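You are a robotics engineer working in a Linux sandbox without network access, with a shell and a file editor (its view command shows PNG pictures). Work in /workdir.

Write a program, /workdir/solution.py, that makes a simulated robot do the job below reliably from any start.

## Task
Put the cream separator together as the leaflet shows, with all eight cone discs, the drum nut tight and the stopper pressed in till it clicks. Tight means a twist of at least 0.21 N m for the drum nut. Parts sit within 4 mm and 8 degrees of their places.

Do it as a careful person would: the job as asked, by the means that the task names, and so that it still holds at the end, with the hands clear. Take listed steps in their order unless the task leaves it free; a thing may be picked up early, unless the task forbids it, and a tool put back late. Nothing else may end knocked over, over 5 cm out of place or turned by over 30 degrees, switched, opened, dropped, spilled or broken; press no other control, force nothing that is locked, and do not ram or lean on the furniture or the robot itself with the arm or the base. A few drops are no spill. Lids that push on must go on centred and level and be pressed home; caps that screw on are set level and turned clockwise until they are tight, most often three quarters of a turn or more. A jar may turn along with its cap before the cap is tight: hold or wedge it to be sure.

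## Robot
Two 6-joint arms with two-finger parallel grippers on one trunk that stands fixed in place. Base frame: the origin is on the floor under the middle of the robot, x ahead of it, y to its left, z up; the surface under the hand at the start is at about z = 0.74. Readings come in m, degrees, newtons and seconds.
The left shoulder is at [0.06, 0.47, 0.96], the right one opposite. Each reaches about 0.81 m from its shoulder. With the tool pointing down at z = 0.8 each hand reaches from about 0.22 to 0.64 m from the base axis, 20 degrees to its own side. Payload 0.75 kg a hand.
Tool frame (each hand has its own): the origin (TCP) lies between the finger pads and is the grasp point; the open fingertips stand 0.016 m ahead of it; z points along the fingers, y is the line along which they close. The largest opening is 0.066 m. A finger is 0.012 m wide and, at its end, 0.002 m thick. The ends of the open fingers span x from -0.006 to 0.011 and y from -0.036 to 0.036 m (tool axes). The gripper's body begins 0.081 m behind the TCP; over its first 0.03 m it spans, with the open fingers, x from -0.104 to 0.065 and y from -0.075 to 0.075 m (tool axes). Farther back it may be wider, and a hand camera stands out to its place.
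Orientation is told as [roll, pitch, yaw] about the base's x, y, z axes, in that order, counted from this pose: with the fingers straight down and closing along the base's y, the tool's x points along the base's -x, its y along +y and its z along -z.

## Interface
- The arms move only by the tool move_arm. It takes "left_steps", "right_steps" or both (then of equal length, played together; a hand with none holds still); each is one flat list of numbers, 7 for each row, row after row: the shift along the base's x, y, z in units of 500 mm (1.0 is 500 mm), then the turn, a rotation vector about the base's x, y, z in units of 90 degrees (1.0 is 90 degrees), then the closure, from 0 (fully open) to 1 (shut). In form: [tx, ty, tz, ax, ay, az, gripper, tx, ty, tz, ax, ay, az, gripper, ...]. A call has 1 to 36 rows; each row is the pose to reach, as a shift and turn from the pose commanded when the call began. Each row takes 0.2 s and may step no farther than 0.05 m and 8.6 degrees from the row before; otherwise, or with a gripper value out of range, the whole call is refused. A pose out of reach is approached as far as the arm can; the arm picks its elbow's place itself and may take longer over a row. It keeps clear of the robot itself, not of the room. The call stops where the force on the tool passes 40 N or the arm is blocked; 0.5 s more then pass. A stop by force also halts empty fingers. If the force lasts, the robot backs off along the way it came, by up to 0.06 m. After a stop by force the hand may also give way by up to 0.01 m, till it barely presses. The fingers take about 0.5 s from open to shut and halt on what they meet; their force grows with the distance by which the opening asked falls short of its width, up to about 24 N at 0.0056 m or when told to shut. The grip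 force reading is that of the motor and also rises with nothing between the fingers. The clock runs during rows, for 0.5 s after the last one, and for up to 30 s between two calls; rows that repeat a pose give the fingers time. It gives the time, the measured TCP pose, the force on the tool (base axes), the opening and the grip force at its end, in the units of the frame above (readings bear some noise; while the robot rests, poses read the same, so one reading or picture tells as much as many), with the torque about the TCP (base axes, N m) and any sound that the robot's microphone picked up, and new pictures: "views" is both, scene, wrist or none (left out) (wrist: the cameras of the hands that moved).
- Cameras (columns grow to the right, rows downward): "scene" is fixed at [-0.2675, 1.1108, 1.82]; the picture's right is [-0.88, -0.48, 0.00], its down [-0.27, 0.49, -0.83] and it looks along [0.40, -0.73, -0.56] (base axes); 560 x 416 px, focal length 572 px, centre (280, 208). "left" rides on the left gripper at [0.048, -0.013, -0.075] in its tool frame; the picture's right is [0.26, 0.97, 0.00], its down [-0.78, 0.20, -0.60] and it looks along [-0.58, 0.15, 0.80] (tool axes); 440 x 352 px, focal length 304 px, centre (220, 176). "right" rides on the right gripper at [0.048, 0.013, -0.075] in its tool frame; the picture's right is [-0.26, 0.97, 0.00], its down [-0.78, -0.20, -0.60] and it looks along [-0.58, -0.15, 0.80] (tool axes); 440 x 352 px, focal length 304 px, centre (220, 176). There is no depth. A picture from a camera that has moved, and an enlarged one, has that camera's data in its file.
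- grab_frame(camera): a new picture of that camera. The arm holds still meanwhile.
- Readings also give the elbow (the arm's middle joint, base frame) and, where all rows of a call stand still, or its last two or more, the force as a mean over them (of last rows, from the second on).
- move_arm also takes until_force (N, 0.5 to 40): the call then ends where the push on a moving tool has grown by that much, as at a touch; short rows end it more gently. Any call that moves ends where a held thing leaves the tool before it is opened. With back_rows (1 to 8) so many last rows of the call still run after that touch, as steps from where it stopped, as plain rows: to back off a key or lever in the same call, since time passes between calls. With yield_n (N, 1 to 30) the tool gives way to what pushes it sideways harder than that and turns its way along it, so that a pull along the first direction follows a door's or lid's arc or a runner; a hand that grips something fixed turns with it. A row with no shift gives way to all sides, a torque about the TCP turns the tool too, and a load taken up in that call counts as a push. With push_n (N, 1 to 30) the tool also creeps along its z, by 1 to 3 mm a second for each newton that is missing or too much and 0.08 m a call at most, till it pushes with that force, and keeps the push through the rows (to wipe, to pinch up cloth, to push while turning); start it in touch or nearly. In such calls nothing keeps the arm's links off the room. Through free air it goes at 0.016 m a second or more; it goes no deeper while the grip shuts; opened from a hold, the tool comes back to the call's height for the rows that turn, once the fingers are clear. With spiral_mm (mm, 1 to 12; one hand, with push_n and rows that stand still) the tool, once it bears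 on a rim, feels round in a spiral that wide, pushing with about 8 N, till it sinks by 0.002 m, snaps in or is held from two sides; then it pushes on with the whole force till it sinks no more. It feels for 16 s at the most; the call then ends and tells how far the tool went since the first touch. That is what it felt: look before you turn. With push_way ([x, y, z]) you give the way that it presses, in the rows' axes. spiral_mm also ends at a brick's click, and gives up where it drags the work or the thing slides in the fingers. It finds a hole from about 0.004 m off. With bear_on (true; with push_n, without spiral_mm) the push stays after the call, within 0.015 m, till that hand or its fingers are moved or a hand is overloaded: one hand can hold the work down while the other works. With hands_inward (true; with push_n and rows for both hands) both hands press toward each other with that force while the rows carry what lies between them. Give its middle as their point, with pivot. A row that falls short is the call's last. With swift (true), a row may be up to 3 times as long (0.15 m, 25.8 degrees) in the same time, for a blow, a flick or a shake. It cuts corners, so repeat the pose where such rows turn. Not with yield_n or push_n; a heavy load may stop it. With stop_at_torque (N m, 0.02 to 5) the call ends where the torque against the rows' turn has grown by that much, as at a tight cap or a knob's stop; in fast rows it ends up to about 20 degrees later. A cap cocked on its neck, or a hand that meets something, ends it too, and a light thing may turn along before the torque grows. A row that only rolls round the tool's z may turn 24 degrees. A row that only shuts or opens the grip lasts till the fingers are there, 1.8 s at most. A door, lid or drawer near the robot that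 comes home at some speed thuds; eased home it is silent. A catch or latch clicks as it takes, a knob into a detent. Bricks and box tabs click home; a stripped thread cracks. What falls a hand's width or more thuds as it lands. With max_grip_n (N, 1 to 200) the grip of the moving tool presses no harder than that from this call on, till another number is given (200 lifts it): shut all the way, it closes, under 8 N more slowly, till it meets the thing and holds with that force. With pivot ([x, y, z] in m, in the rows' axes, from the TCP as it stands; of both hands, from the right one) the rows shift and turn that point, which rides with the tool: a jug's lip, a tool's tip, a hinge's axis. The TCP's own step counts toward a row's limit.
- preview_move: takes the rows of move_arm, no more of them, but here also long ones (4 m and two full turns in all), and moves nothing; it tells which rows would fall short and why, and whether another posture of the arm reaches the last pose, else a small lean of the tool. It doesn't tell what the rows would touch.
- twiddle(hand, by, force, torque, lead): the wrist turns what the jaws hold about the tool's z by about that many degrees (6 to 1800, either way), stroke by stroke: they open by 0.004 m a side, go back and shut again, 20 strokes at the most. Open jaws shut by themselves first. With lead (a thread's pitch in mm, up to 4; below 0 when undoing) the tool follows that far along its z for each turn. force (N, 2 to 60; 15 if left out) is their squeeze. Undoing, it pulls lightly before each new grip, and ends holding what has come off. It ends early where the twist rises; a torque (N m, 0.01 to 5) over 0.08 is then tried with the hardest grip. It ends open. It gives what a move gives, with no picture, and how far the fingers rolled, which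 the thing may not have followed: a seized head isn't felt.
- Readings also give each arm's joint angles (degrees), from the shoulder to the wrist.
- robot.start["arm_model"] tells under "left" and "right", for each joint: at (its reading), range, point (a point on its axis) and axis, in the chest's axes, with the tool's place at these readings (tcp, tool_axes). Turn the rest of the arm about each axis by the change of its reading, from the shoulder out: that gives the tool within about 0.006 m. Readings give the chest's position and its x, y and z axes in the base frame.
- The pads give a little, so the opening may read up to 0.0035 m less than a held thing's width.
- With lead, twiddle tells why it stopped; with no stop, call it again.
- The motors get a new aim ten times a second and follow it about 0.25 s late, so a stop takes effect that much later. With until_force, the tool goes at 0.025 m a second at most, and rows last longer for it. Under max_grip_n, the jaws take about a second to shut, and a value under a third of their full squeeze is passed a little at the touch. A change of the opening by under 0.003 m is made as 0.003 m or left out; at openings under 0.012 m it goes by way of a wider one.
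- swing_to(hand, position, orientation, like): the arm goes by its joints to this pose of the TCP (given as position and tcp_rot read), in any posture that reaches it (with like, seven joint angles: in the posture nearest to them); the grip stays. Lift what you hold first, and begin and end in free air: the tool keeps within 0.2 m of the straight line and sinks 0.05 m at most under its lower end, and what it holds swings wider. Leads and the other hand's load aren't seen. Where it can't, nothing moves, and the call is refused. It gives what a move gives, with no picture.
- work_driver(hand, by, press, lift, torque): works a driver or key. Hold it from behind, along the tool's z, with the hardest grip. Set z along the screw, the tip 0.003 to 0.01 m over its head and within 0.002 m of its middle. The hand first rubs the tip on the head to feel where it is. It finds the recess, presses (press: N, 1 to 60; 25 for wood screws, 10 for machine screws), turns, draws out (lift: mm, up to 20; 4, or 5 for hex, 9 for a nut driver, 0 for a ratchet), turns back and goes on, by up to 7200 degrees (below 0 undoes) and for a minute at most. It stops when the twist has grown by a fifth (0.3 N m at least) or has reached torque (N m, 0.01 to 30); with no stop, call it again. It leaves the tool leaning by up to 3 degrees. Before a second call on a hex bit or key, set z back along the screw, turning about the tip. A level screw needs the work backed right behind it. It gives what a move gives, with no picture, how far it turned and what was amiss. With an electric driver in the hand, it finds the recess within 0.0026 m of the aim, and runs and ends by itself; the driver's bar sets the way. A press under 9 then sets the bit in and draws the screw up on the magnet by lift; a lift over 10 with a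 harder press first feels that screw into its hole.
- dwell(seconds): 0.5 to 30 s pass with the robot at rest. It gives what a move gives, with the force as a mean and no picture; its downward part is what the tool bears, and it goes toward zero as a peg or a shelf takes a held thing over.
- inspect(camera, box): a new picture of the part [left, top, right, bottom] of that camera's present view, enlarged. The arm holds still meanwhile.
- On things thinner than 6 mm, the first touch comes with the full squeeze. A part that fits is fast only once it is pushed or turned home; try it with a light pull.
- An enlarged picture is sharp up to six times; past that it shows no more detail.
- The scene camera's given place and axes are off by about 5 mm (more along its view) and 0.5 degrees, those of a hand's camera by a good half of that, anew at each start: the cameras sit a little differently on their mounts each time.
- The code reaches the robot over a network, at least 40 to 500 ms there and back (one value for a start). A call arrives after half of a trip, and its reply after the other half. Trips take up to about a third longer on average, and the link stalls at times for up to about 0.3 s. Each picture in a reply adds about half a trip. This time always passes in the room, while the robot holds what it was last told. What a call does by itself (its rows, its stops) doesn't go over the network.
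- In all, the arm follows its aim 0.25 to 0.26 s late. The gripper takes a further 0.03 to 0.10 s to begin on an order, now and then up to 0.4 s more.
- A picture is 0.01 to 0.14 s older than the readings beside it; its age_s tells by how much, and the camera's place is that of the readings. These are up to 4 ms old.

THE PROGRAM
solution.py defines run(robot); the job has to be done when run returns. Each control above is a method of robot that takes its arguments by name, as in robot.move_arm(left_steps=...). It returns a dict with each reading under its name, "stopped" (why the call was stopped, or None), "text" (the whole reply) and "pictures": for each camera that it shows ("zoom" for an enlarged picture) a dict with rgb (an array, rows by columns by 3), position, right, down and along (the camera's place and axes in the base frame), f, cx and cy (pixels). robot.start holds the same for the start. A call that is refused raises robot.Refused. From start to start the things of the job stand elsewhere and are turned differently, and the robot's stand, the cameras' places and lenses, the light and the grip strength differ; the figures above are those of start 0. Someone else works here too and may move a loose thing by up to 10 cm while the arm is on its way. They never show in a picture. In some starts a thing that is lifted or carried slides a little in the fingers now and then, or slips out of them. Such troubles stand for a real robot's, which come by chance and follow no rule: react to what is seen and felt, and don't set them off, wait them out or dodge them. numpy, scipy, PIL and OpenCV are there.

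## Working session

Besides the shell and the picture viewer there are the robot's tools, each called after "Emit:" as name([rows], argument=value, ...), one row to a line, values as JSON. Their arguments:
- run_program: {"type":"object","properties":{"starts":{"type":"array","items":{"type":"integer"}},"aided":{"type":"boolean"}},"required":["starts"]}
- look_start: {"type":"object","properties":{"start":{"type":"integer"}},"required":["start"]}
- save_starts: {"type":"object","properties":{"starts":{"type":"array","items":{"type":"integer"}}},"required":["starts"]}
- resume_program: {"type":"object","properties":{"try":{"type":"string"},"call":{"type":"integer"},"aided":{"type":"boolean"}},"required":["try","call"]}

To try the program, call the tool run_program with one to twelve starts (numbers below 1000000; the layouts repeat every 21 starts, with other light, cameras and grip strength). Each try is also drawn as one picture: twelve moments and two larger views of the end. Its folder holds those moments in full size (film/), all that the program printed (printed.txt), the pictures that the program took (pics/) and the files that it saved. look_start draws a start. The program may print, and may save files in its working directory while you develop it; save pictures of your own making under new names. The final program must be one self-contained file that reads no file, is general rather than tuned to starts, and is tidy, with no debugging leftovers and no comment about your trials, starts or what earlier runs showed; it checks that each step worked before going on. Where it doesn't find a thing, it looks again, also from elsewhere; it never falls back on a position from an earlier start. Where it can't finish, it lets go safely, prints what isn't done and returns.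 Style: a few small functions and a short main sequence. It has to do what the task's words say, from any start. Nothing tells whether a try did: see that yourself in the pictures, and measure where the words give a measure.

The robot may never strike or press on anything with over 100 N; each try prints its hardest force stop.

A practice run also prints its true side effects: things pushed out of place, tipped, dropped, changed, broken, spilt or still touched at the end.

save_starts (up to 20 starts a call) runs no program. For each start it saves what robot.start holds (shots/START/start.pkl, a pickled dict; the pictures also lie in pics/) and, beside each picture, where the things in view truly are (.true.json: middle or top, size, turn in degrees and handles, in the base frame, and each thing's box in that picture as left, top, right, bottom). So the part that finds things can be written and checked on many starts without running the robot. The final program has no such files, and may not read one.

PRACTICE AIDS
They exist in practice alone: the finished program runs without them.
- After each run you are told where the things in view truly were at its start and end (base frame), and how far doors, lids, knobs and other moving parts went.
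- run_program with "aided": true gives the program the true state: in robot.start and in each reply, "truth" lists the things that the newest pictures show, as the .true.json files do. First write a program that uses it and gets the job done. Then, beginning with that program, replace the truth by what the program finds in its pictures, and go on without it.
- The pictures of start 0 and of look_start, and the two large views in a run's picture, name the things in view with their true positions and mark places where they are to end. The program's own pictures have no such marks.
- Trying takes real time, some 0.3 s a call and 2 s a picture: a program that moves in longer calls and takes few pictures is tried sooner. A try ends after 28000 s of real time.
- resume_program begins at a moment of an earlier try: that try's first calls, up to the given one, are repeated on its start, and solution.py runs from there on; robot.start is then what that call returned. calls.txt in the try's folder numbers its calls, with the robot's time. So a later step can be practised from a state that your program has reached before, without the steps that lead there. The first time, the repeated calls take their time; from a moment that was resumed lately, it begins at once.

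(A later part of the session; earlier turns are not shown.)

View /tmp/m2.png

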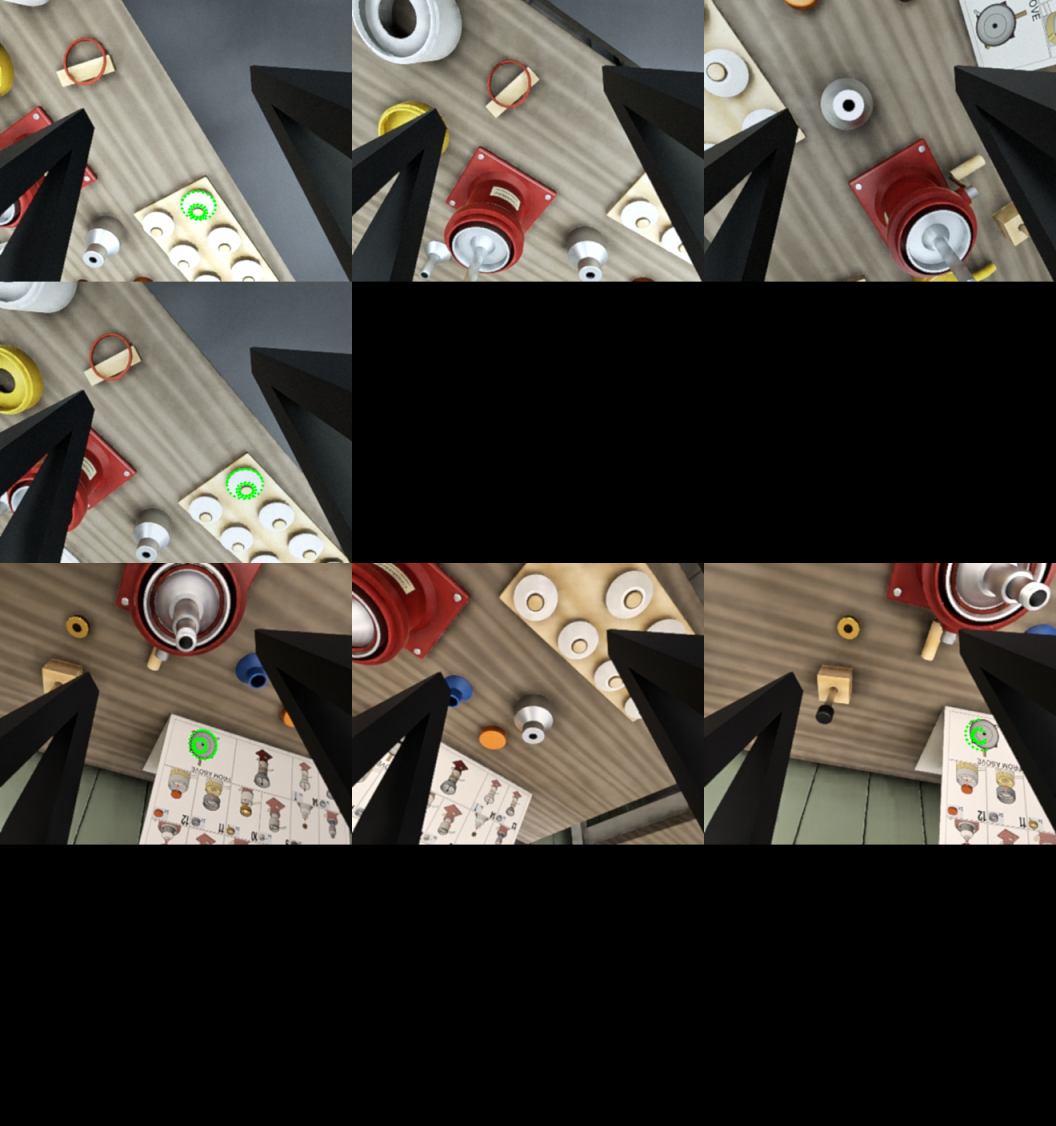

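```bash
cd /workdir; wc -l src/*.py; cat dev/mk.sh; ls dev runs | head -120
```

```text
   83 src/a_head.py
   44 src/b_kin.py
  241 src/c_arm.py
  230 src/d_parts.py
  291 src/e_vision.py
  139 src/f_plan.py
  252 src/g_bench.py
  176 src/h_plan.py
  296 src/i_work.py
  103 src/j_job.py
 1855 total
#!/bin/bash
# mk.sh runfile LAST [try tag]
cd /workdir
{ cat src/*.py; echo; echo "DRAW=${DRAW:-True};LAST=$2;FIRST=${FIRST:-0}"; if [ -n "$3" ]; then echo "RESUME='$(ls -d /workdir/runs/$3*)/ck_$4.pkl'"; else echo "RESUME=None"; fi; cat dev/wrap.py dev/$1.py; } > solution.py
python3 -m py_compile solution.py
[ -n "$3" ] && grep -h "CHECKPOINT $4 " runs/$3*/log.txt; ls -d runs/$3* | tail -1
dev:
a1.py
a2.py
a3.py
a4.py
a5.py
a6.py
a7.py
a8.py
a9.py
b1.py
b2.py
c1.py
c2.py
c3.py
c4.py
c5.py
c6.py
c7.py
c8.py
cams0.pkl
cup.py
cup2.py
d1.py
d2.py
d3.py
d4.py
dry.py
dv.py
dw.py
e1.py
e2.py
e3.py
e4.py
e5.py
e6.py
ev.sh
explib.py
feas.py
geo.py
ld.py
lf.py
lg.sh
lie.py
m.png
m2.png
m3.png
map.py
maps.py
marg.py
mk.sh
mont.py
nut.sh
off.py
poses1.pkl
pp.py
r1.py
r10.py
r11.py
r12.py
r2.py
r3.py
r4.py
r5.py
r6.py
r7.py
r8.py
r9.py
refit.py
seg.sh
sf.py
shape.py
shape2.py
sub.py
sv.py
t1.py
th1.npy
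top.py
wrap.py

runs:
002_start1
003_start1
004_start1
005_start1
006_start1
007_start0
007_start10
007_start13
007_start2
008_start1
009_start0
010_start0
011_start0
012_start0
013_start0
014_start0
015_start0
016_start0
017_start0
018_start0
019_start0
020_start0
021_start0
022_start0
023_start3
023_start4
024_start0
025_start0
025_start5
025_start6
025_start7
025_start8
025_start9
026_start0
026_start5
026_start7
026_start9
027_start5
027_start7
```

```bash
cd /workdir; cat src/a_head.py src/b_kin.py src/c_arm.py src/d_parts.py
```

```text
"""Puts the cream separator together.

The hand cameras find every part by fitting its outline to the pictures. The same fits calibrate the soft arms.
Each part is then picked, measured in the hand, set in its place and checked there.
"""
import contextlib
import copy
import dataclasses
import functools
import itertools
from dataclasses import dataclass

import cv2
import numpy as np
from scipy.spatial import ConvexHull
from scipy.spatial.transform import Rotation

MM, DEG = 1e-3, np.pi / 180
TABLE = 0.74
X, Y, Z = np.eye(3)


class Trouble(Exception):
    """A step did not work."""


# ---------------------------------------------------------------- geometry

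def turn(vector):
    return cv2.Rodrigues(np.asarray(vector, float))[0]


def turn_between(start, end):
    return cv2.Rodrigues(end[:3, :3] @ start[:3, :3].T)[0].ravel()


def frame(position=(0, 0, 0), rotation=np.eye(3)):
    pose = np.eye(4)
    pose[:3, :3], pose[:3, 3] = rotation, position
    return pose


def nudged(pose, shift, spin=(0, 0, 0)):
    return frame(pose[:3, 3] + shift, turn(spin) @ pose[:3, :3])


def between(start, end, part):
    return nudged(start, part * (end[:3, 3] - start[:3, 3]), part * turn_between(start, end))


def strides(start, end, length, angle):
    """How many steps of at most this length and angle lie between two poses."""
    return max(np.linalg.norm(end[:3, 3] - start[:3, 3]) / length, np.linalg.norm(turn_between(start, end)) / angle)


def apply(pose, points):
    return points @ pose[:3, :3].T + pose[:3, 3]


def inverse(pose):
    return frame(-pose[:3, :3].T @ pose[:3, 3], pose[:3, :3].T)


def unit(vectors):
    return vectors / (np.linalg.norm(vectors, axis=-1, keepdims=True) + 1e-12)


def wrap(angle, period=2 * np.pi):
    return (angle + period / 2) % period - period / 2


def heading(angle):
    return np.array([np.cos(angle), np.sin(angle), 0.0])


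def bearing(vector):
    return np.arctan2(vector[1], vector[0])


def pointing(yaw, tilt=0.0, roll=0.0):
    """Tool axes with the fingers down, leant by tilt towards the direction yaw and by roll to its left."""
    return turn(yaw * Z) @ turn(-tilt * Y) @ turn(roll * X) @ np.diag([-1.0, 1, -1])


# ---------------------------------------------------------------- kinematics

LINKS = np.array([[0, 0, 0], [0.06, 0, 0.3], [0, 0, 0.3], [0, 0, 0], [0, 0, 0], [0, 0, 0.1997]])
AXES = np.array([Z, Y, Y, Z, Y, Z])
LOWEST = np.array([-120, -95, 33, -85, 13, -168]) * DEG
HIGHEST = np.array([120, 68, 170, 85, 119, 168]) * DEG


def chain(joints, shoulder):
    """Each joint's axis and place, and the tool's pose."""
    place, rotation, axes, places = shoulder, np.eye(3), [], []
    for angle, axis, link in zip(joints, AXES, LINKS):
        axes.append(rotation @ axis)
        places.append(place)
        rotation = rotation @ turn(angle * axis)
        place = place + rotation @ link
    return np.array(axes), np.array(places), frame(place, rotation)


def solve(pose, shoulder):
    """Joint angles for a tool pose, elbow up. Beyond the reach the elbow comes out straight."""
    upper, fore, crook = np.linalg.norm(LINKS[1]), LINKS[2, 2], np.arctan2(LINKS[1, 0], LINKS[1, 2])
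    wrist = pose[:3, 3] - pose[:3, 2] * LINKS[5, 2] - shoulder
    elbow = np.arccos(np.clip((wrist @ wrist - upper ** 2 - fore ** 2) / (2 * upper * fore), -1, 1))
    lean = np.arctan2(np.hypot(*wrist[:2]), wrist[2]) - np.arctan2(fore * np.sin(elbow), upper + fore * np.cos(elbow))
    hand = (turn(bearing(wrist) * Z) @ turn((lean + elbow) * Y)).T @ pose[:3, :3]
    return np.array([bearing(wrist), lean - crook, elbow + crook, np.arctan2(hand[1, 2], hand[0, 2]),
                     np.arccos(np.clip(hand[2, 2], -1, 1)), np.arctan2(hand[2, 1], -hand[2, 0])])


def within_limits(joints):
    return bool(np.all((joints > LOWEST) & (joints < HIGHEST)))


def gravity_torques(axes, places, tool):
    masses = ((0.8, places[1] + 0.7 * (places[2] - places[1]), 2), (0.7, places[2] + 0.6 * (places[3] - places[2]), 3),
              (0.9, places[3] + 0.08 * tool[:3, 2], 6))
    torques = np.zeros(6)
    for mass, centre, borne_by in masses:
        lever = centre - places
        torques[:borne_by] += (9.81 * mass * (axes[:, 1] * lever[:, 0] - axes[:, 0] * lever[:, 1]))[:borne_by]
    return torques


# ---------------------------------------------------------------- estimation

class Filter:
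    """One Gaussian over the errors of both arms and the poses of all things."""

    def __init__(self):
        self.mean, self.cov = np.zeros(0), np.zeros((0, 0))

    def add(self, spread):
        slots = np.arange(len(self.mean), len(self.mean) + len(spread))
        self.mean, self.cov = np.pad(self.mean, (0, len(spread))), np.pad(self.cov, (0, len(spread)))
        self.forget(slots, spread)
        return slots

    def forget(self, slots, spread, keep=0.0):
        self.mean[slots] *= keep
        self.cov[slots] *= keep
        self.cov[:, slots] *= keep
        self.cov[slots, slots] += (1 - keep ** 2) * np.square(spread)

    def update(self, jacobian, prior, change, posterior):
        gain = np.linalg.solve(prior, jacobian @ self.cov).T
        self.mean += gain @ change
        self.cov -= gain @ (prior - posterior) @ gain.T
        self.cov = (self.cov + self.cov.T) / 2


# ---------------------------------------------------------------- arms

FULL_GAP, REACH = 0.066, 0.585
FRICTION = np.array([0.17, 0.2, 0.5, 0.17, 0.1, 0.37]) * DEG
STICTION, SOFTNESS = 0.3 * DEG, np.array([0, 0.15, 0.16, 0.35, 0.35, 0]) * DEG
DRIFT = np.array([0.06, 0.06, 0.08, 0.15, 0.15, 0.15]) * DEG


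class Arm:
    """One arm: its calibration, and moves that allow for the friction in its joints."""

    def __init__(self, robot, name, belief):
        self.robot, self.name, self.belief = robot, name, belief
        self.side = 1 if name == "right" else -1
        self.shoulder = np.array([0.06, -0.47 * self.side, 0.96])
        self.zero = belief.add(np.array([1, 1, 1, 2, 2, 4]) * DEG)
        self.sag = belief.add(np.array([0, 0.05, 0.1, 0.3, 0.3, 0]) * DEG)
        self.drift = belief.add(DRIFT)
        self.foot = belief.add(np.full(3, 1.5 * MM))
        self.mount = belief.add([3 * MM] * 3 + [0.3 * DEG] * 3)
        self.visited = np.zeros(6)
        self.read(robot.start)
        self.lens = inverse(chain(self.joints, self.shoulder)[2]) @ camera_pose(robot.start["pictures"][name])
        self.slack, self.closure = np.zeros(6), 0.0
        self.aim = self.command(self.joints)

    def read(self, reply):
        roll, pitch, yaw = np.radians(reply[self.name + "_tcp_rot"])
        self.joints = solve(frame(reply[self.name + "_position"], pointing(yaw, -pitch, roll)), self.shoulder)
        self.gap, self.reply = reply[self.name + "_finger_gap"], reply
        self.visit(self.joints)

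    def force(self):
        return np.array(self.reply[self.name + "_ft_force"])

    def visit(self, joints):
        """The part of the joints' error that depends on posture fades with the way from where it was seen."""
        self.belief.forget(self.drift, DRIFT, keep=np.exp(-np.abs(joints - self.visited).sum() / 1.5))
        self.visited = joints

    def error(self, joints):
        mean = self.belief.mean
        return mean[self.zero] + mean[self.drift] + mean[self.sag] * gravity_torques(*chain(joints, self.shoulder))

    def tool(self, joints=None):
        """The tool's true pose at these joint readings."""
        joints = self.joints if joints is None else joints
        return chain(joints + self.error(joints), self.shoulder + self.belief.mean[self.foot])[2]

    def camera_in_tool(self):
        mount = self.belief.mean[self.mount]
        return nudged(self.lens, mount[:3], mount[3:])

    def joints_for(self, pose):
        joints = solve(pose, self.shoulder + self.belief.mean[self.foot])
        return joints - self.error(joints - self.belief.mean[self.zero])

    def jacobian(self, point, slots, joints=None):
        """How a frame that rides with the tool at this point moves with the state; slots hold its own error."""
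        joints = self.joints if joints is None else joints
        axes, places, tool = chain(joints + self.error(joints), self.shoulder + self.belief.mean[self.foot])
        by_joint = np.hstack([np.cross(axes, point - places), axes]).T
        result = np.zeros((6, len(self.belief.mean)))
        result[:, self.zero] = result[:, self.drift] = by_joint
        result[:, self.sag] = by_joint * gravity_torques(*chain(joints, self.shoulder))
        result[:3, self.foot] = np.eye(3)
        result[:, slots] = np.kron(np.eye(2), tool[:3, :3])
        return result

    def friction(self, joints):
        band = FRICTION.copy()
        band[1] += 0.07 * DEG * abs(gravity_torques(*chain(joints, self.shoulder))[1])
        return band

    def command(self, joints, lead=0.0):
        """The pose to ask for, so that the soft joints come to these readings and have a lead to spare."""
        return chain(joints + lead + self.slack - SOFTNESS * gravity_torques(*chain(joints, self.shoulder)), self.shoulder)[2]

    def lead(self):
        """By how much each joint is asked to go further than it is."""
        return solve(self.aim, self.shoulder) - solve(self.command(self.joints), self.shoulder)

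    def send(self, aims, **options):
        """Runs through commanded poses, and tells whether it got to the last."""
        aims = [between(start, end, part) for start, end in zip([self.aim, *aims], aims)
                for part in np.linspace(0, 1, int(strides(start, end, 46 * MM, 8 * DEG)) + 2)[1:]]
        if len(aims) > 36:
            return self.send(aims[:24], **options) and self.send(aims[24:], **options)
        rows = [[*(aim[:3, 3] - self.aim[:3, 3]) / 0.5, *turn_between(self.aim, aim) / (90 * DEG), self.closure]
                for aim in aims]
        try:
            self.read(self.robot.move_arm(**{self.name + "_steps": np.ravel(rows).tolist()}, **options))
        except self.robot.Refused as refusal:
            raise Trouble(f"a move was refused: {refusal}") from None
        stop, short = self.reply["stopped"], "out of reach" in self.reply["text"]
        self.aim = self.command(self.joints) if stop or short else aims[-1]
        if stop and "torque" not in stop:
            raise Trouble(f"the {self.name} arm stopped: {stop}")
        return not (stop or short)

    def stay(self, rows=1, **options):
        self.send([self.aim] * rows, **options)

    def play(self, path, touching=False, **options):
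        """Runs through joint readings, aiming ahead of each by the friction, and tells whether it got through.

        Where the aim lies further ahead than friction explains, that is taken for sag, or in touch for a push.
        """
        for first in range(0, len(path), 36):
            furthest, band, travel, aims = self.joints, self.friction(path[-1]), np.zeros(6), []
            lead = np.clip(self.lead(), -band - STICTION, band + STICTION)
            self.slack += 0 if touching else self.lead() - lead
            for goal in path[first:first + 36]:
                step = goal - furthest
                moving = (step * lead > 0) | (np.abs(step) > 0.3 * band)
                ahead = 0.8 * band if touching else np.maximum(np.sign(step) * lead, 0.8 * band)
                lead = np.where(moving, np.sign(step) * ahead, lead)
                travel = np.where(moving, np.where(step * travel > 0, travel, 0) + step, travel)
                furthest = np.where(moving, goal, furthest)
                aims.append(self.command(goal, lead))
            if not self.send(aims, **options):
                return False
            made = np.abs(travel) - np.sign(travel) * (goal - self.joints)
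            slid = (made > np.maximum(0.6 * np.abs(travel), 2.5 * STICTION)) & (not touching)
            self.slack += slid * (self.lead() - np.sign(travel) * band)
        return True

    def ease(self):
        """Stops pushing on what the tool touches."""
        self.play([self.joints], touching=True)

    def bear_down(self, pose, point):
        """Presses down with a point of the tool, harder and harder, till something clicks, and tells whether it did.

        The joints are asked for as much more as they will give, so that the tool does not wander from the pose.
        """
        bias, floor, pose = np.zeros(6), pose[2, 3] - 4 * MM, pose.copy()
        for force in range(4, 50, 2):
            pose[2, 3] = self.tool()[2, 3]
            goal = self.joints_for(pose)
            bias += 0.7 * (goal - self.joints)
            give = SOFTNESS * force * self.jacobian(apply(pose, point), self.mount)[2, self.zero]
            self.send([self.command(goal + bias - give)] * 2)
            clicked = "snap" in self.reply["text"] or "click" in self.reply["text"]
            if clicked or self.tool()[2, 3] < floor or np.linalg.norm(self.force()) > 36:
                break
        self.send([between(self.aim, self.command(goal), part) for part in easing(3)])
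        return clicked

    def straight(self, pose, step=10 * MM, **options):
        """Moves the tool along a straight line."""
        start = self.tool()
        parts = easing(strides(start, pose, step, 5 * DEG))
        self.play([self.joints_for(between(start, pose, part)) for part in parts], **options)

    def rise(self, level):
        """Lifts the tool to a level, drawing it in towards the end where the reach asks for it."""
        start = self.tool()[2, 3]
        parts = easing(max(level - start, 0) / (12 * MM))
        self.play([self.raised(self.joints, start + part * (level - start)) for part in parts])

    def raised(self, joints, level):
        pose = self.tool(joints)
        pose[2, 3] = max(pose[2, 3], level)
        wrist = pose[:3, 3] - pose[:3, 2] * LINKS[5, 2] - self.shoulder
        pose[:2, 3] -= wrist[:2] * max(0, 1 - np.sqrt(max(REACH ** 2 - wrist[2] ** 2, 0.04)) / np.hypot(*wrist[:2]))
        return self.joints_for(pose)

    def settle(self, pose, point=(0, 0, 0), across=0.7 * MM, upward=1.5 * MM, tries=5):
        """Brings a point of the tool's frame to where the pose has it, moving only the joints that pay."""
        scale = 1 / np.array([across, across, upward, 1.2 * DEG, 1.2 * DEG, 2.5 * DEG])
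        for _ in range(tries):
            tool, band, lead = self.tool(), self.friction(self.joints), self.lead()
            here = apply(tool, np.array(point))
            error = scale * np.concatenate([apply(pose, np.array(point)) - here, turn_between(tool, pose)])
            slopes = scale[:, None] * self.jacobian(here, self.mount)[:, self.zero]
            if error @ error < 1.5:
                return
            if abs(self.force()[2]) > 15:
                return self.ease()
            best, least = None, error @ error
            for chosen in itertools.product((0, 1), repeat=6):
                step = np.linalg.lstsq(slopes * chosen, error, rcond=None)[0] * chosen
                slack = np.clip(band - np.sign(step) * lead, 0, None)
                scatter = np.linalg.norm(slopes, axis=0) * (0.04 * DEG + 0.15 * slack) * chosen
                cost = np.sum((error - slopes @ step) ** 2) + scatter @ scatter
                if cost < least:
                    best, least = step, cost
            if best is None:
                return
            self.play([self.joints + best * min(1, 6 * DEG / np.abs(best).max())])

    def grip(self, gap, **options):
        self.closure = float(np.clip(1 - gap / FULL_GAP, 0, 1))
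        self.stay(2, **options)

    def sweep(self, start, goal, step=28 * MM):
        """Rows that ease from one set of joint readings to another."""
        probes = [chain(start + (goal - start) * part, self.shoulder)[2] for part in np.linspace(0, 1, 7)]
        rows = max(strides(a, b, step, 6 * DEG) for a, b in zip(probes, probes[1:]))
        return [start + (goal - start) * part for part in easing(6 * rows)]


def easing(rows):
    """Parts of a way, no longer than one in so many, with a gentle start and end."""
    speeds = np.concatenate([[0.5], np.ones(int(rows)), [0.5, 0.15]])
    return np.cumsum(speeds) / speeds.sum()


def camera_pose(picture):
    left, _, right = np.linalg.svd(np.column_stack([picture["right"], picture["down"], picture["along"]]))
    return frame(picture["position"], left @ right)


# ---------------------------------------------------------------- the parts

@dataclass(eq=False)
class Kind:
    """A turned part. Lengths are in mm from the middle of its foot."""
    profile: list       # (radius, height) from the foot over the top inwards
    rims: list = ()     # the corners of the profile that show best from above
    paint: tuple = ()   # a place (radius, height) and the range of hue, saturation and brightness there
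    grip: tuple = ()    # where the pads go (radius, height), how far over their tips, and the width there
    rest: float = 0     # height of the foot over the table where it is kept
    stand: str = None   # what it is kept on
    rods: list = ()     # straight edges and pipes: (start, end, radius)
    topples: bool = False
    flare: float = 0    # by how much its wall leans out where the pads go

    def __post_init__(self):
        self.profile, self.grip, self.rest = np.array(self.profile) * MM, np.array(self.grip) * MM, self.rest * MM
        self.shell = np.vstack([self.profile[1::-1] - [MM, 0], self.profile])
        self.rods = [(np.array(a) * MM, np.array(b) * MM, radius * MM) for a, b, radius in self.rods]
        self.radius, self.height = self.profile.max(axis=0)
        slopes = unit(np.diff(self.profile, axis=0))
        sharp = np.concatenate([[True], (slopes[1:] * slopes[:-1]).sum(axis=1) < 0.87, [True]])
        self.corners = self.profile[sharp & (self.profile[:, 0] > MM)]
        self.skin = surface(self.profile, self.rods)
        outside = self.profile[:max(self.profile[:, 0].argmax(), 1) + 1] + [BERTH, 0]
        below = [(a - drop * Z, b - drop * Z + BERTH * X, radius + BERTH) for a, b, radius in self.rods for drop in (0, 0.04, 0.08)]
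        self.berth = surface(outside, below) if self.topples else self.skin[:0]
        self.tall = len(self.grip) > 0 and self.grip[0] == 0 and self.height > 1.2 * self.radius

    def fallen(self):
        """Its pose as it lies on the longest edge of its hull, with its middle over the origin."""
        hull = self.profile[ConvexHull(self.profile).vertices]
        low, high = max(((a, b) for a, b in zip(hull, np.roll(hull, -1, axis=0)) if b[1] > a[1]),
                        key=lambda edge: edge[1][1] - edge[0][1])
        rotation = turn(bearing(high - low) * Y)
        return frame(-rotation[0, 2] * self.height / 2 * X - (rotation[2, ::2] @ low) * Z, rotation)


TIP, PAD, BERTH = 15.5 * MM, 3.5 * MM, 12 * MM


def surface(profile, rods):
    """Points all over a turned surface and its rods."""
    rings = [ring for a, b in zip(profile, profile[1:]) for ring in np.linspace(a, b, int(np.linalg.norm(b - a) / (9 * MM)) + 2)]
    return np.vstack([circle(radius, height, int(900 * radius) + 3) for radius, height in rings]
                     + [dotted(a, b, 24)[0] + radius * side for a, b, radius in rods for side in (Y, Z, -Y)])


def pinch(kind):
    """Where the pads hold a part, in the tool's frame."""
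    return np.array([PAD, 0, TIP - kind.grip[2]])


def circle(radius, height, count):
    angles = np.arange(count) * 2 * np.pi / count
    return np.column_stack([radius * np.cos(angles), radius * np.sin(angles), np.full(count, height)])


def dotted(start, end, most=12):
    count = int(np.clip(np.linalg.norm(end - start) / (3 * MM), 1, most))
    return start + np.outer((np.arange(count) + 0.5) / count, end - start), np.tile((end - start) / count, (count, 1))


def line(points, radius=0):
    return [(a, b, radius) for a, b in zip(points, points[1:])]


def oblong(length, width, height):
    return line([(x * length / 2, y * width / 2, height) for x, y in ((1, 1), (-1, 1), (-1, -1), (1, -1), (1, 1))])


RED, ORANGE = ((-20, 18), (0.5, 1), (0.1, 1)), ((15, 42), (0.5, 1), (0.4, 1))
YELLOW, BLUE = ((36, 64), (0.45, 1), (0.2, 1)), ((-160, -115), (0.35, 1), (0.1, 1))
PALE, BLACK = ((-180, 180), (0, 0.3), (0.3, 1)), ((-180, 180), (0, 1), (0, 0.35))
CRANK = line([(50, 0, 78), (85, 0, 78)], 12.6) + line([(83, 0, 19), (135, 0, 19)], 8.3)

KINDS = {
    "housing": Kind([(58, 12), (47, 21), (47, 86), (57, 100), (57, 114), (48, 114), (48, 124), (45.7, 124),
                     (45.7, 105), (18.2, 105), (18.2, 110), (0, 110)], [4, 6, 7], (52, 114, RED),
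                    rods=oblong(139, 159, 9) + CRANK),
    "bowl": Kind([(54, 0), (54, 10), (77.3, 30), (84, 45), (87.3, 60), (89.6, 78), (92, 86.3), (87.4, 88.5), (85, 60),
                  (81, 44), (73, 30), (60, 20), (40, 14), (11.5, 12), (11.5, 29.7), (8, 29.7)], [6, 7],
                 (89.5, 88.3, PALE), grip=(88, 76, 12, 5.7), topples=True, flare=8 * DEG),
    "skim milk spout": Kind([(54, 0), (54, 72), (49.7, 72), (49.7, 79), (46.6, 79), (46.6, 69), (51, 69), (51, 60.5),
                             (24.7, 69.2), (24.7, 66.2)], [1, 4, 8], (51, 72, PALE), grip=(50.3, 71, 6, 7.5),
                            rods=line([(56, 0, 59.4), (100, 0, 52), (122, 0, 34)], 7), topples=True),
    "cream spout": Kind([(54, 0), (54, 25.7), (49.7, 25.7), (49.7, 32.7), (46.6, 32.7), (46.6, 22.8), (51, 22.8), (51, 11),
                         (20.8, 19.7), (20.8, 16.7)], [1, 4, 8], (51, 25.7, YELLOW), grip=(50.3, 24.5, 6, 7.5),
                        rods=line([(56, 0, 17.2), (85, 0, 15.2), (103, 0, 9.2)], 7), topples=True),
    "float chamber": Kind([(54, 0), (54, 33.8), (49.7, 33.8), (49.7, 40.6), (46.6, 40.6), (46.6, 30.8), (51, 30.8),
                           (51, 12.1), (33.3, 12.1), (33.3, 17.5), (31.1, 17.5), (31.1, 12.1), (2.5, 12.1)], [1, 4, 9],
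                          (20, 12.1, PALE), grip=(50.3, 32, 8, 7.5), topples=True),
    "drum base": Kind([(39, 0), (39, 19), (36.6, 19), (36.6, 8), (17.7, 8), (10.1, 21), (6.9, 21), (6.9, 94), (5.9, 95),
                       (4.7, 95), (4.7, 60)], [1, 2, 4, 9], (26, 8, PALE), grip=(0, 75, 12, 13.8)),
    "drum hood": Kind([(34.5, 0), (34.5, 37.1), (18.8, 56), (18.8, 75), (7.7, 75), (7.7, 72)], [1, 3, 4],
                      (13, 75, PALE), grip=(0, 67, 8, 37.6)),
    "cone disc": Kind([(29, 0), (29, 1.6), (15, 17.5), (11.5, 17.5), (11.5, 16)], [1, 3], (22, 9.6, PALE),
                      grip=(0, 0.8, 6, 58), rest=22, stand="peg"),
    "disc carrier": Kind([(29, 0), (29, 1.6), (15, 17.5), (9.9, 17.5), (9.9, 57), (8.9, 58), (7.4, 58), (7.4, 30)],
                         [1, 4, 6], (22, 9.6, PALE), grip=(0, 44, 12, 19.8)),
    "necked disc": Kind([(29, 0), (29, 1.6), (14, 17.4), (14, 37.8), (11.5, 37.8), (11.5, 17)], [1, 3, 4],
                        (22, 9, BLUE), grip=(0, 30, 8, 28)),
    "sealing ring": Kind([(35, 0), (35, 4), (31, 4), (31, 0)], [1, 2], (33, 4, RED), grip=(33, 2, 3, 4),
                         rest=12, stand="bar"),
    "float": Kind([(27, 0), (27, 17), (0, 18)], [1], (15, 18, ORANGE), grip=(0, 13, 5, 54)),
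    "stopper": Kind([(5.9, 0), (5.9, 83), (11.7, 83), (11.7, 100), (0, 100)], [3], (5, 100, BLACK),
                    grip=(0, 91, 8, 23.4), rest=4.7, stand="block"),
    "drum nut": Kind([(15.6, 0), (15.6, 11.4), (7, 11.4), (7, 0)], [1, 2], (11, 11.4, YELLOW), grip=(0, 8.7, 4, 31.2)),
    "peg": Kind([(13.6, 12), (13.6, 38), (9.4, 38), (9.4, 42.4), (0, 42.4)], [1]),
    "block": Kind([(34, 0), (34, 34), (6.5, 34)]),
    "bar": Kind([(1, 11), (1, 12)], rods=oblong(90, 24, 12)),
}


def hidden(points, eye, profile):
    """Which points a turned surface hides from the eye."""
    ray, length = unit(eye - points), np.linalg.norm(eye - points, axis=1, keepdims=True)
    (radius, height), (widening, rise) = profile[:-1].T, np.diff(profile, axis=0).T
    rise = np.where(np.abs(rise) < 1e-6, 1e-6, rise)
    wall, slope = radius + widening / rise * (points[:, 2:] - height), widening / rise * ray[:, 2:]
    a = (ray[:, :2] ** 2).sum(axis=1, keepdims=True) - slope ** 2 + 1e-12
    b = (points[:, :2] * ray[:, :2]).sum(axis=1, keepdims=True) - wall * slope
    root = b * b - a * ((points[:, :2] ** 2).sum(axis=1, keepdims=True) - wall ** 2)
    hit = np.zeros(len(points), bool)
    for sign in (1, -1):
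        way = (sign * np.sqrt(np.abs(root)) - b) / a
        part = (points[:, 2:] + way * ray[:, 2:] - height) / rise
        hit |= ((root > 0) & (way > 0.6 * MM) & (way < length) & (part >= 0) & (part <= 1)).any(axis=1)
    return hit


def turned_edges(kind, eye):
    """Points on the rims and the silhouette, each with the step along its edge."""
    edges = []
    for radius, height in kind.corners:
        points = circle(radius, height, int(250 * np.sqrt(radius) * np.clip(0.22 / np.linalg.norm(eye - height * Z), 1, 1.7)))
        edges.append((points, np.cross(Z, points) * 2 * np.pi / len(points)))
    for (r0, z0), (r1, z1) in zip(kind.profile, kind.profile[1:]):
        cosine = (r0 + (r1 - r0) * (eye[2] - z0) / (z1 - z0)) / np.hypot(*eye[:2]) if abs(z1 - z0) > 3 * MM else 1
        for sign in (1, -1) if abs(cosine) < 0.95 else ():
            side = heading(bearing(eye) + sign * np.arccos(cosine))
            edges.append(dotted(r0 * side + z0 * Z, r1 * side + z1 * Z))
    return edges


def rod_edges(rods, eye):
    edges = []
    for start, end, radius in rods:
        side = radius * unit(np.cross(end - start, eye - start))
        edges += [dotted(start + sign * side, end + sign * side) for sign in ((1, -1) if radius else (1,))]
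    return edges


class Thing:
    """A part and what is known of its pose, which is told in the tool's frame while an arm holds it."""

    def __init__(self, name, pose, belief):
        self.name, self.kind, self.belief = name, KINDS.get(name), belief
        self.slots, self.base, self.holder, self.stand = belief.add(np.zeros(6)), pose, None, None
        self.rods, self.missed = [], False

    def suppose(self, pose, shift, spin=(0.2, 0.2, 5), holder=None):
        """Starts afresh from a guess that may be off by shift (mm) and spin (degrees)."""
        self.base, self.holder = pose, holder
        self.belief.forget(self.slots, np.concatenate([np.multiply(shift, MM), np.multiply(spin, DEG)]))

    def play(self, shift, spin):
        """The changes of its pose, one in each column, if it shifts (mm) and spins (degrees) where it is held."""
        changes = np.diag(np.concatenate([np.multiply(shift, MM), np.multiply(spin, DEG)]))
        if self.holder:
            changes[:3] += np.cross(changes[3:].T, self.local()[:3, 3] - pinch(self.kind)).T
        return changes

    def doubt(self, shift, spin=(0, 0, 0)):
        """Allows for its having moved by shift (mm) and spin (degrees)."""
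        changes = self.play(shift, spin)
        self.belief.cov[np.ix_(self.slots, self.slots)] += changes @ changes.T

    def local(self):
        change = self.belief.mean[self.slots]
        return nudged(self.base, change[:3], change[3:])

    def pose(self):
        return self.holder.tool() @ self.local() if self.holder else self.local()

    def place(self):
        return self.pose()[:3, 3]

    def middle(self):
        return apply(self.pose(), 0.6 * self.kind.height * Z)

    def yaw(self):
        return bearing(self.pose()[:3, 0])

    def level(self):
        """The height of its foot over the table."""
        return self.place()[2] - TABLE

    def lean(self):
        return np.arccos(min(self.pose()[2, 2], 1))

    def highest(self):
        """The level of the highest point of its foot."""
        return self.level() + self.kind.profile[0, 0] * np.sin(self.lean())

    def stance(self):
        """Its pose, but for its turn about its own axis."""
        return frame(self.place(), turn(self.lean() * unit(np.cross(Z, self.pose()[:3, 2]))))

    def jacobian(self):
        if self.holder:
            return self.holder.jacobian(self.place(), self.slots)
        return np.eye(len(self.belief.mean))[self.slots]

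    def skin(self):
        return apply(self.pose(), self.kind.skin)

    def edges(self, eye):
        return (turned_edges(self.kind, eye) if self.kind else []) + rod_edges(self.rods, eye)

    def hides(self, points, eye):
        back = inverse(self.pose())
        points, eye = apply(back, points), apply(back, eye)
        ray, middle = unit(eye - points), self.kind.height / 2 * Z
        near = np.linalg.norm(np.cross(middle - points, ray), axis=1) < np.hypot(self.kind.radius, middle[2])
        if near.any():
            near[near] = hidden(points[near], eye, self.kind.shell)
        return near
```

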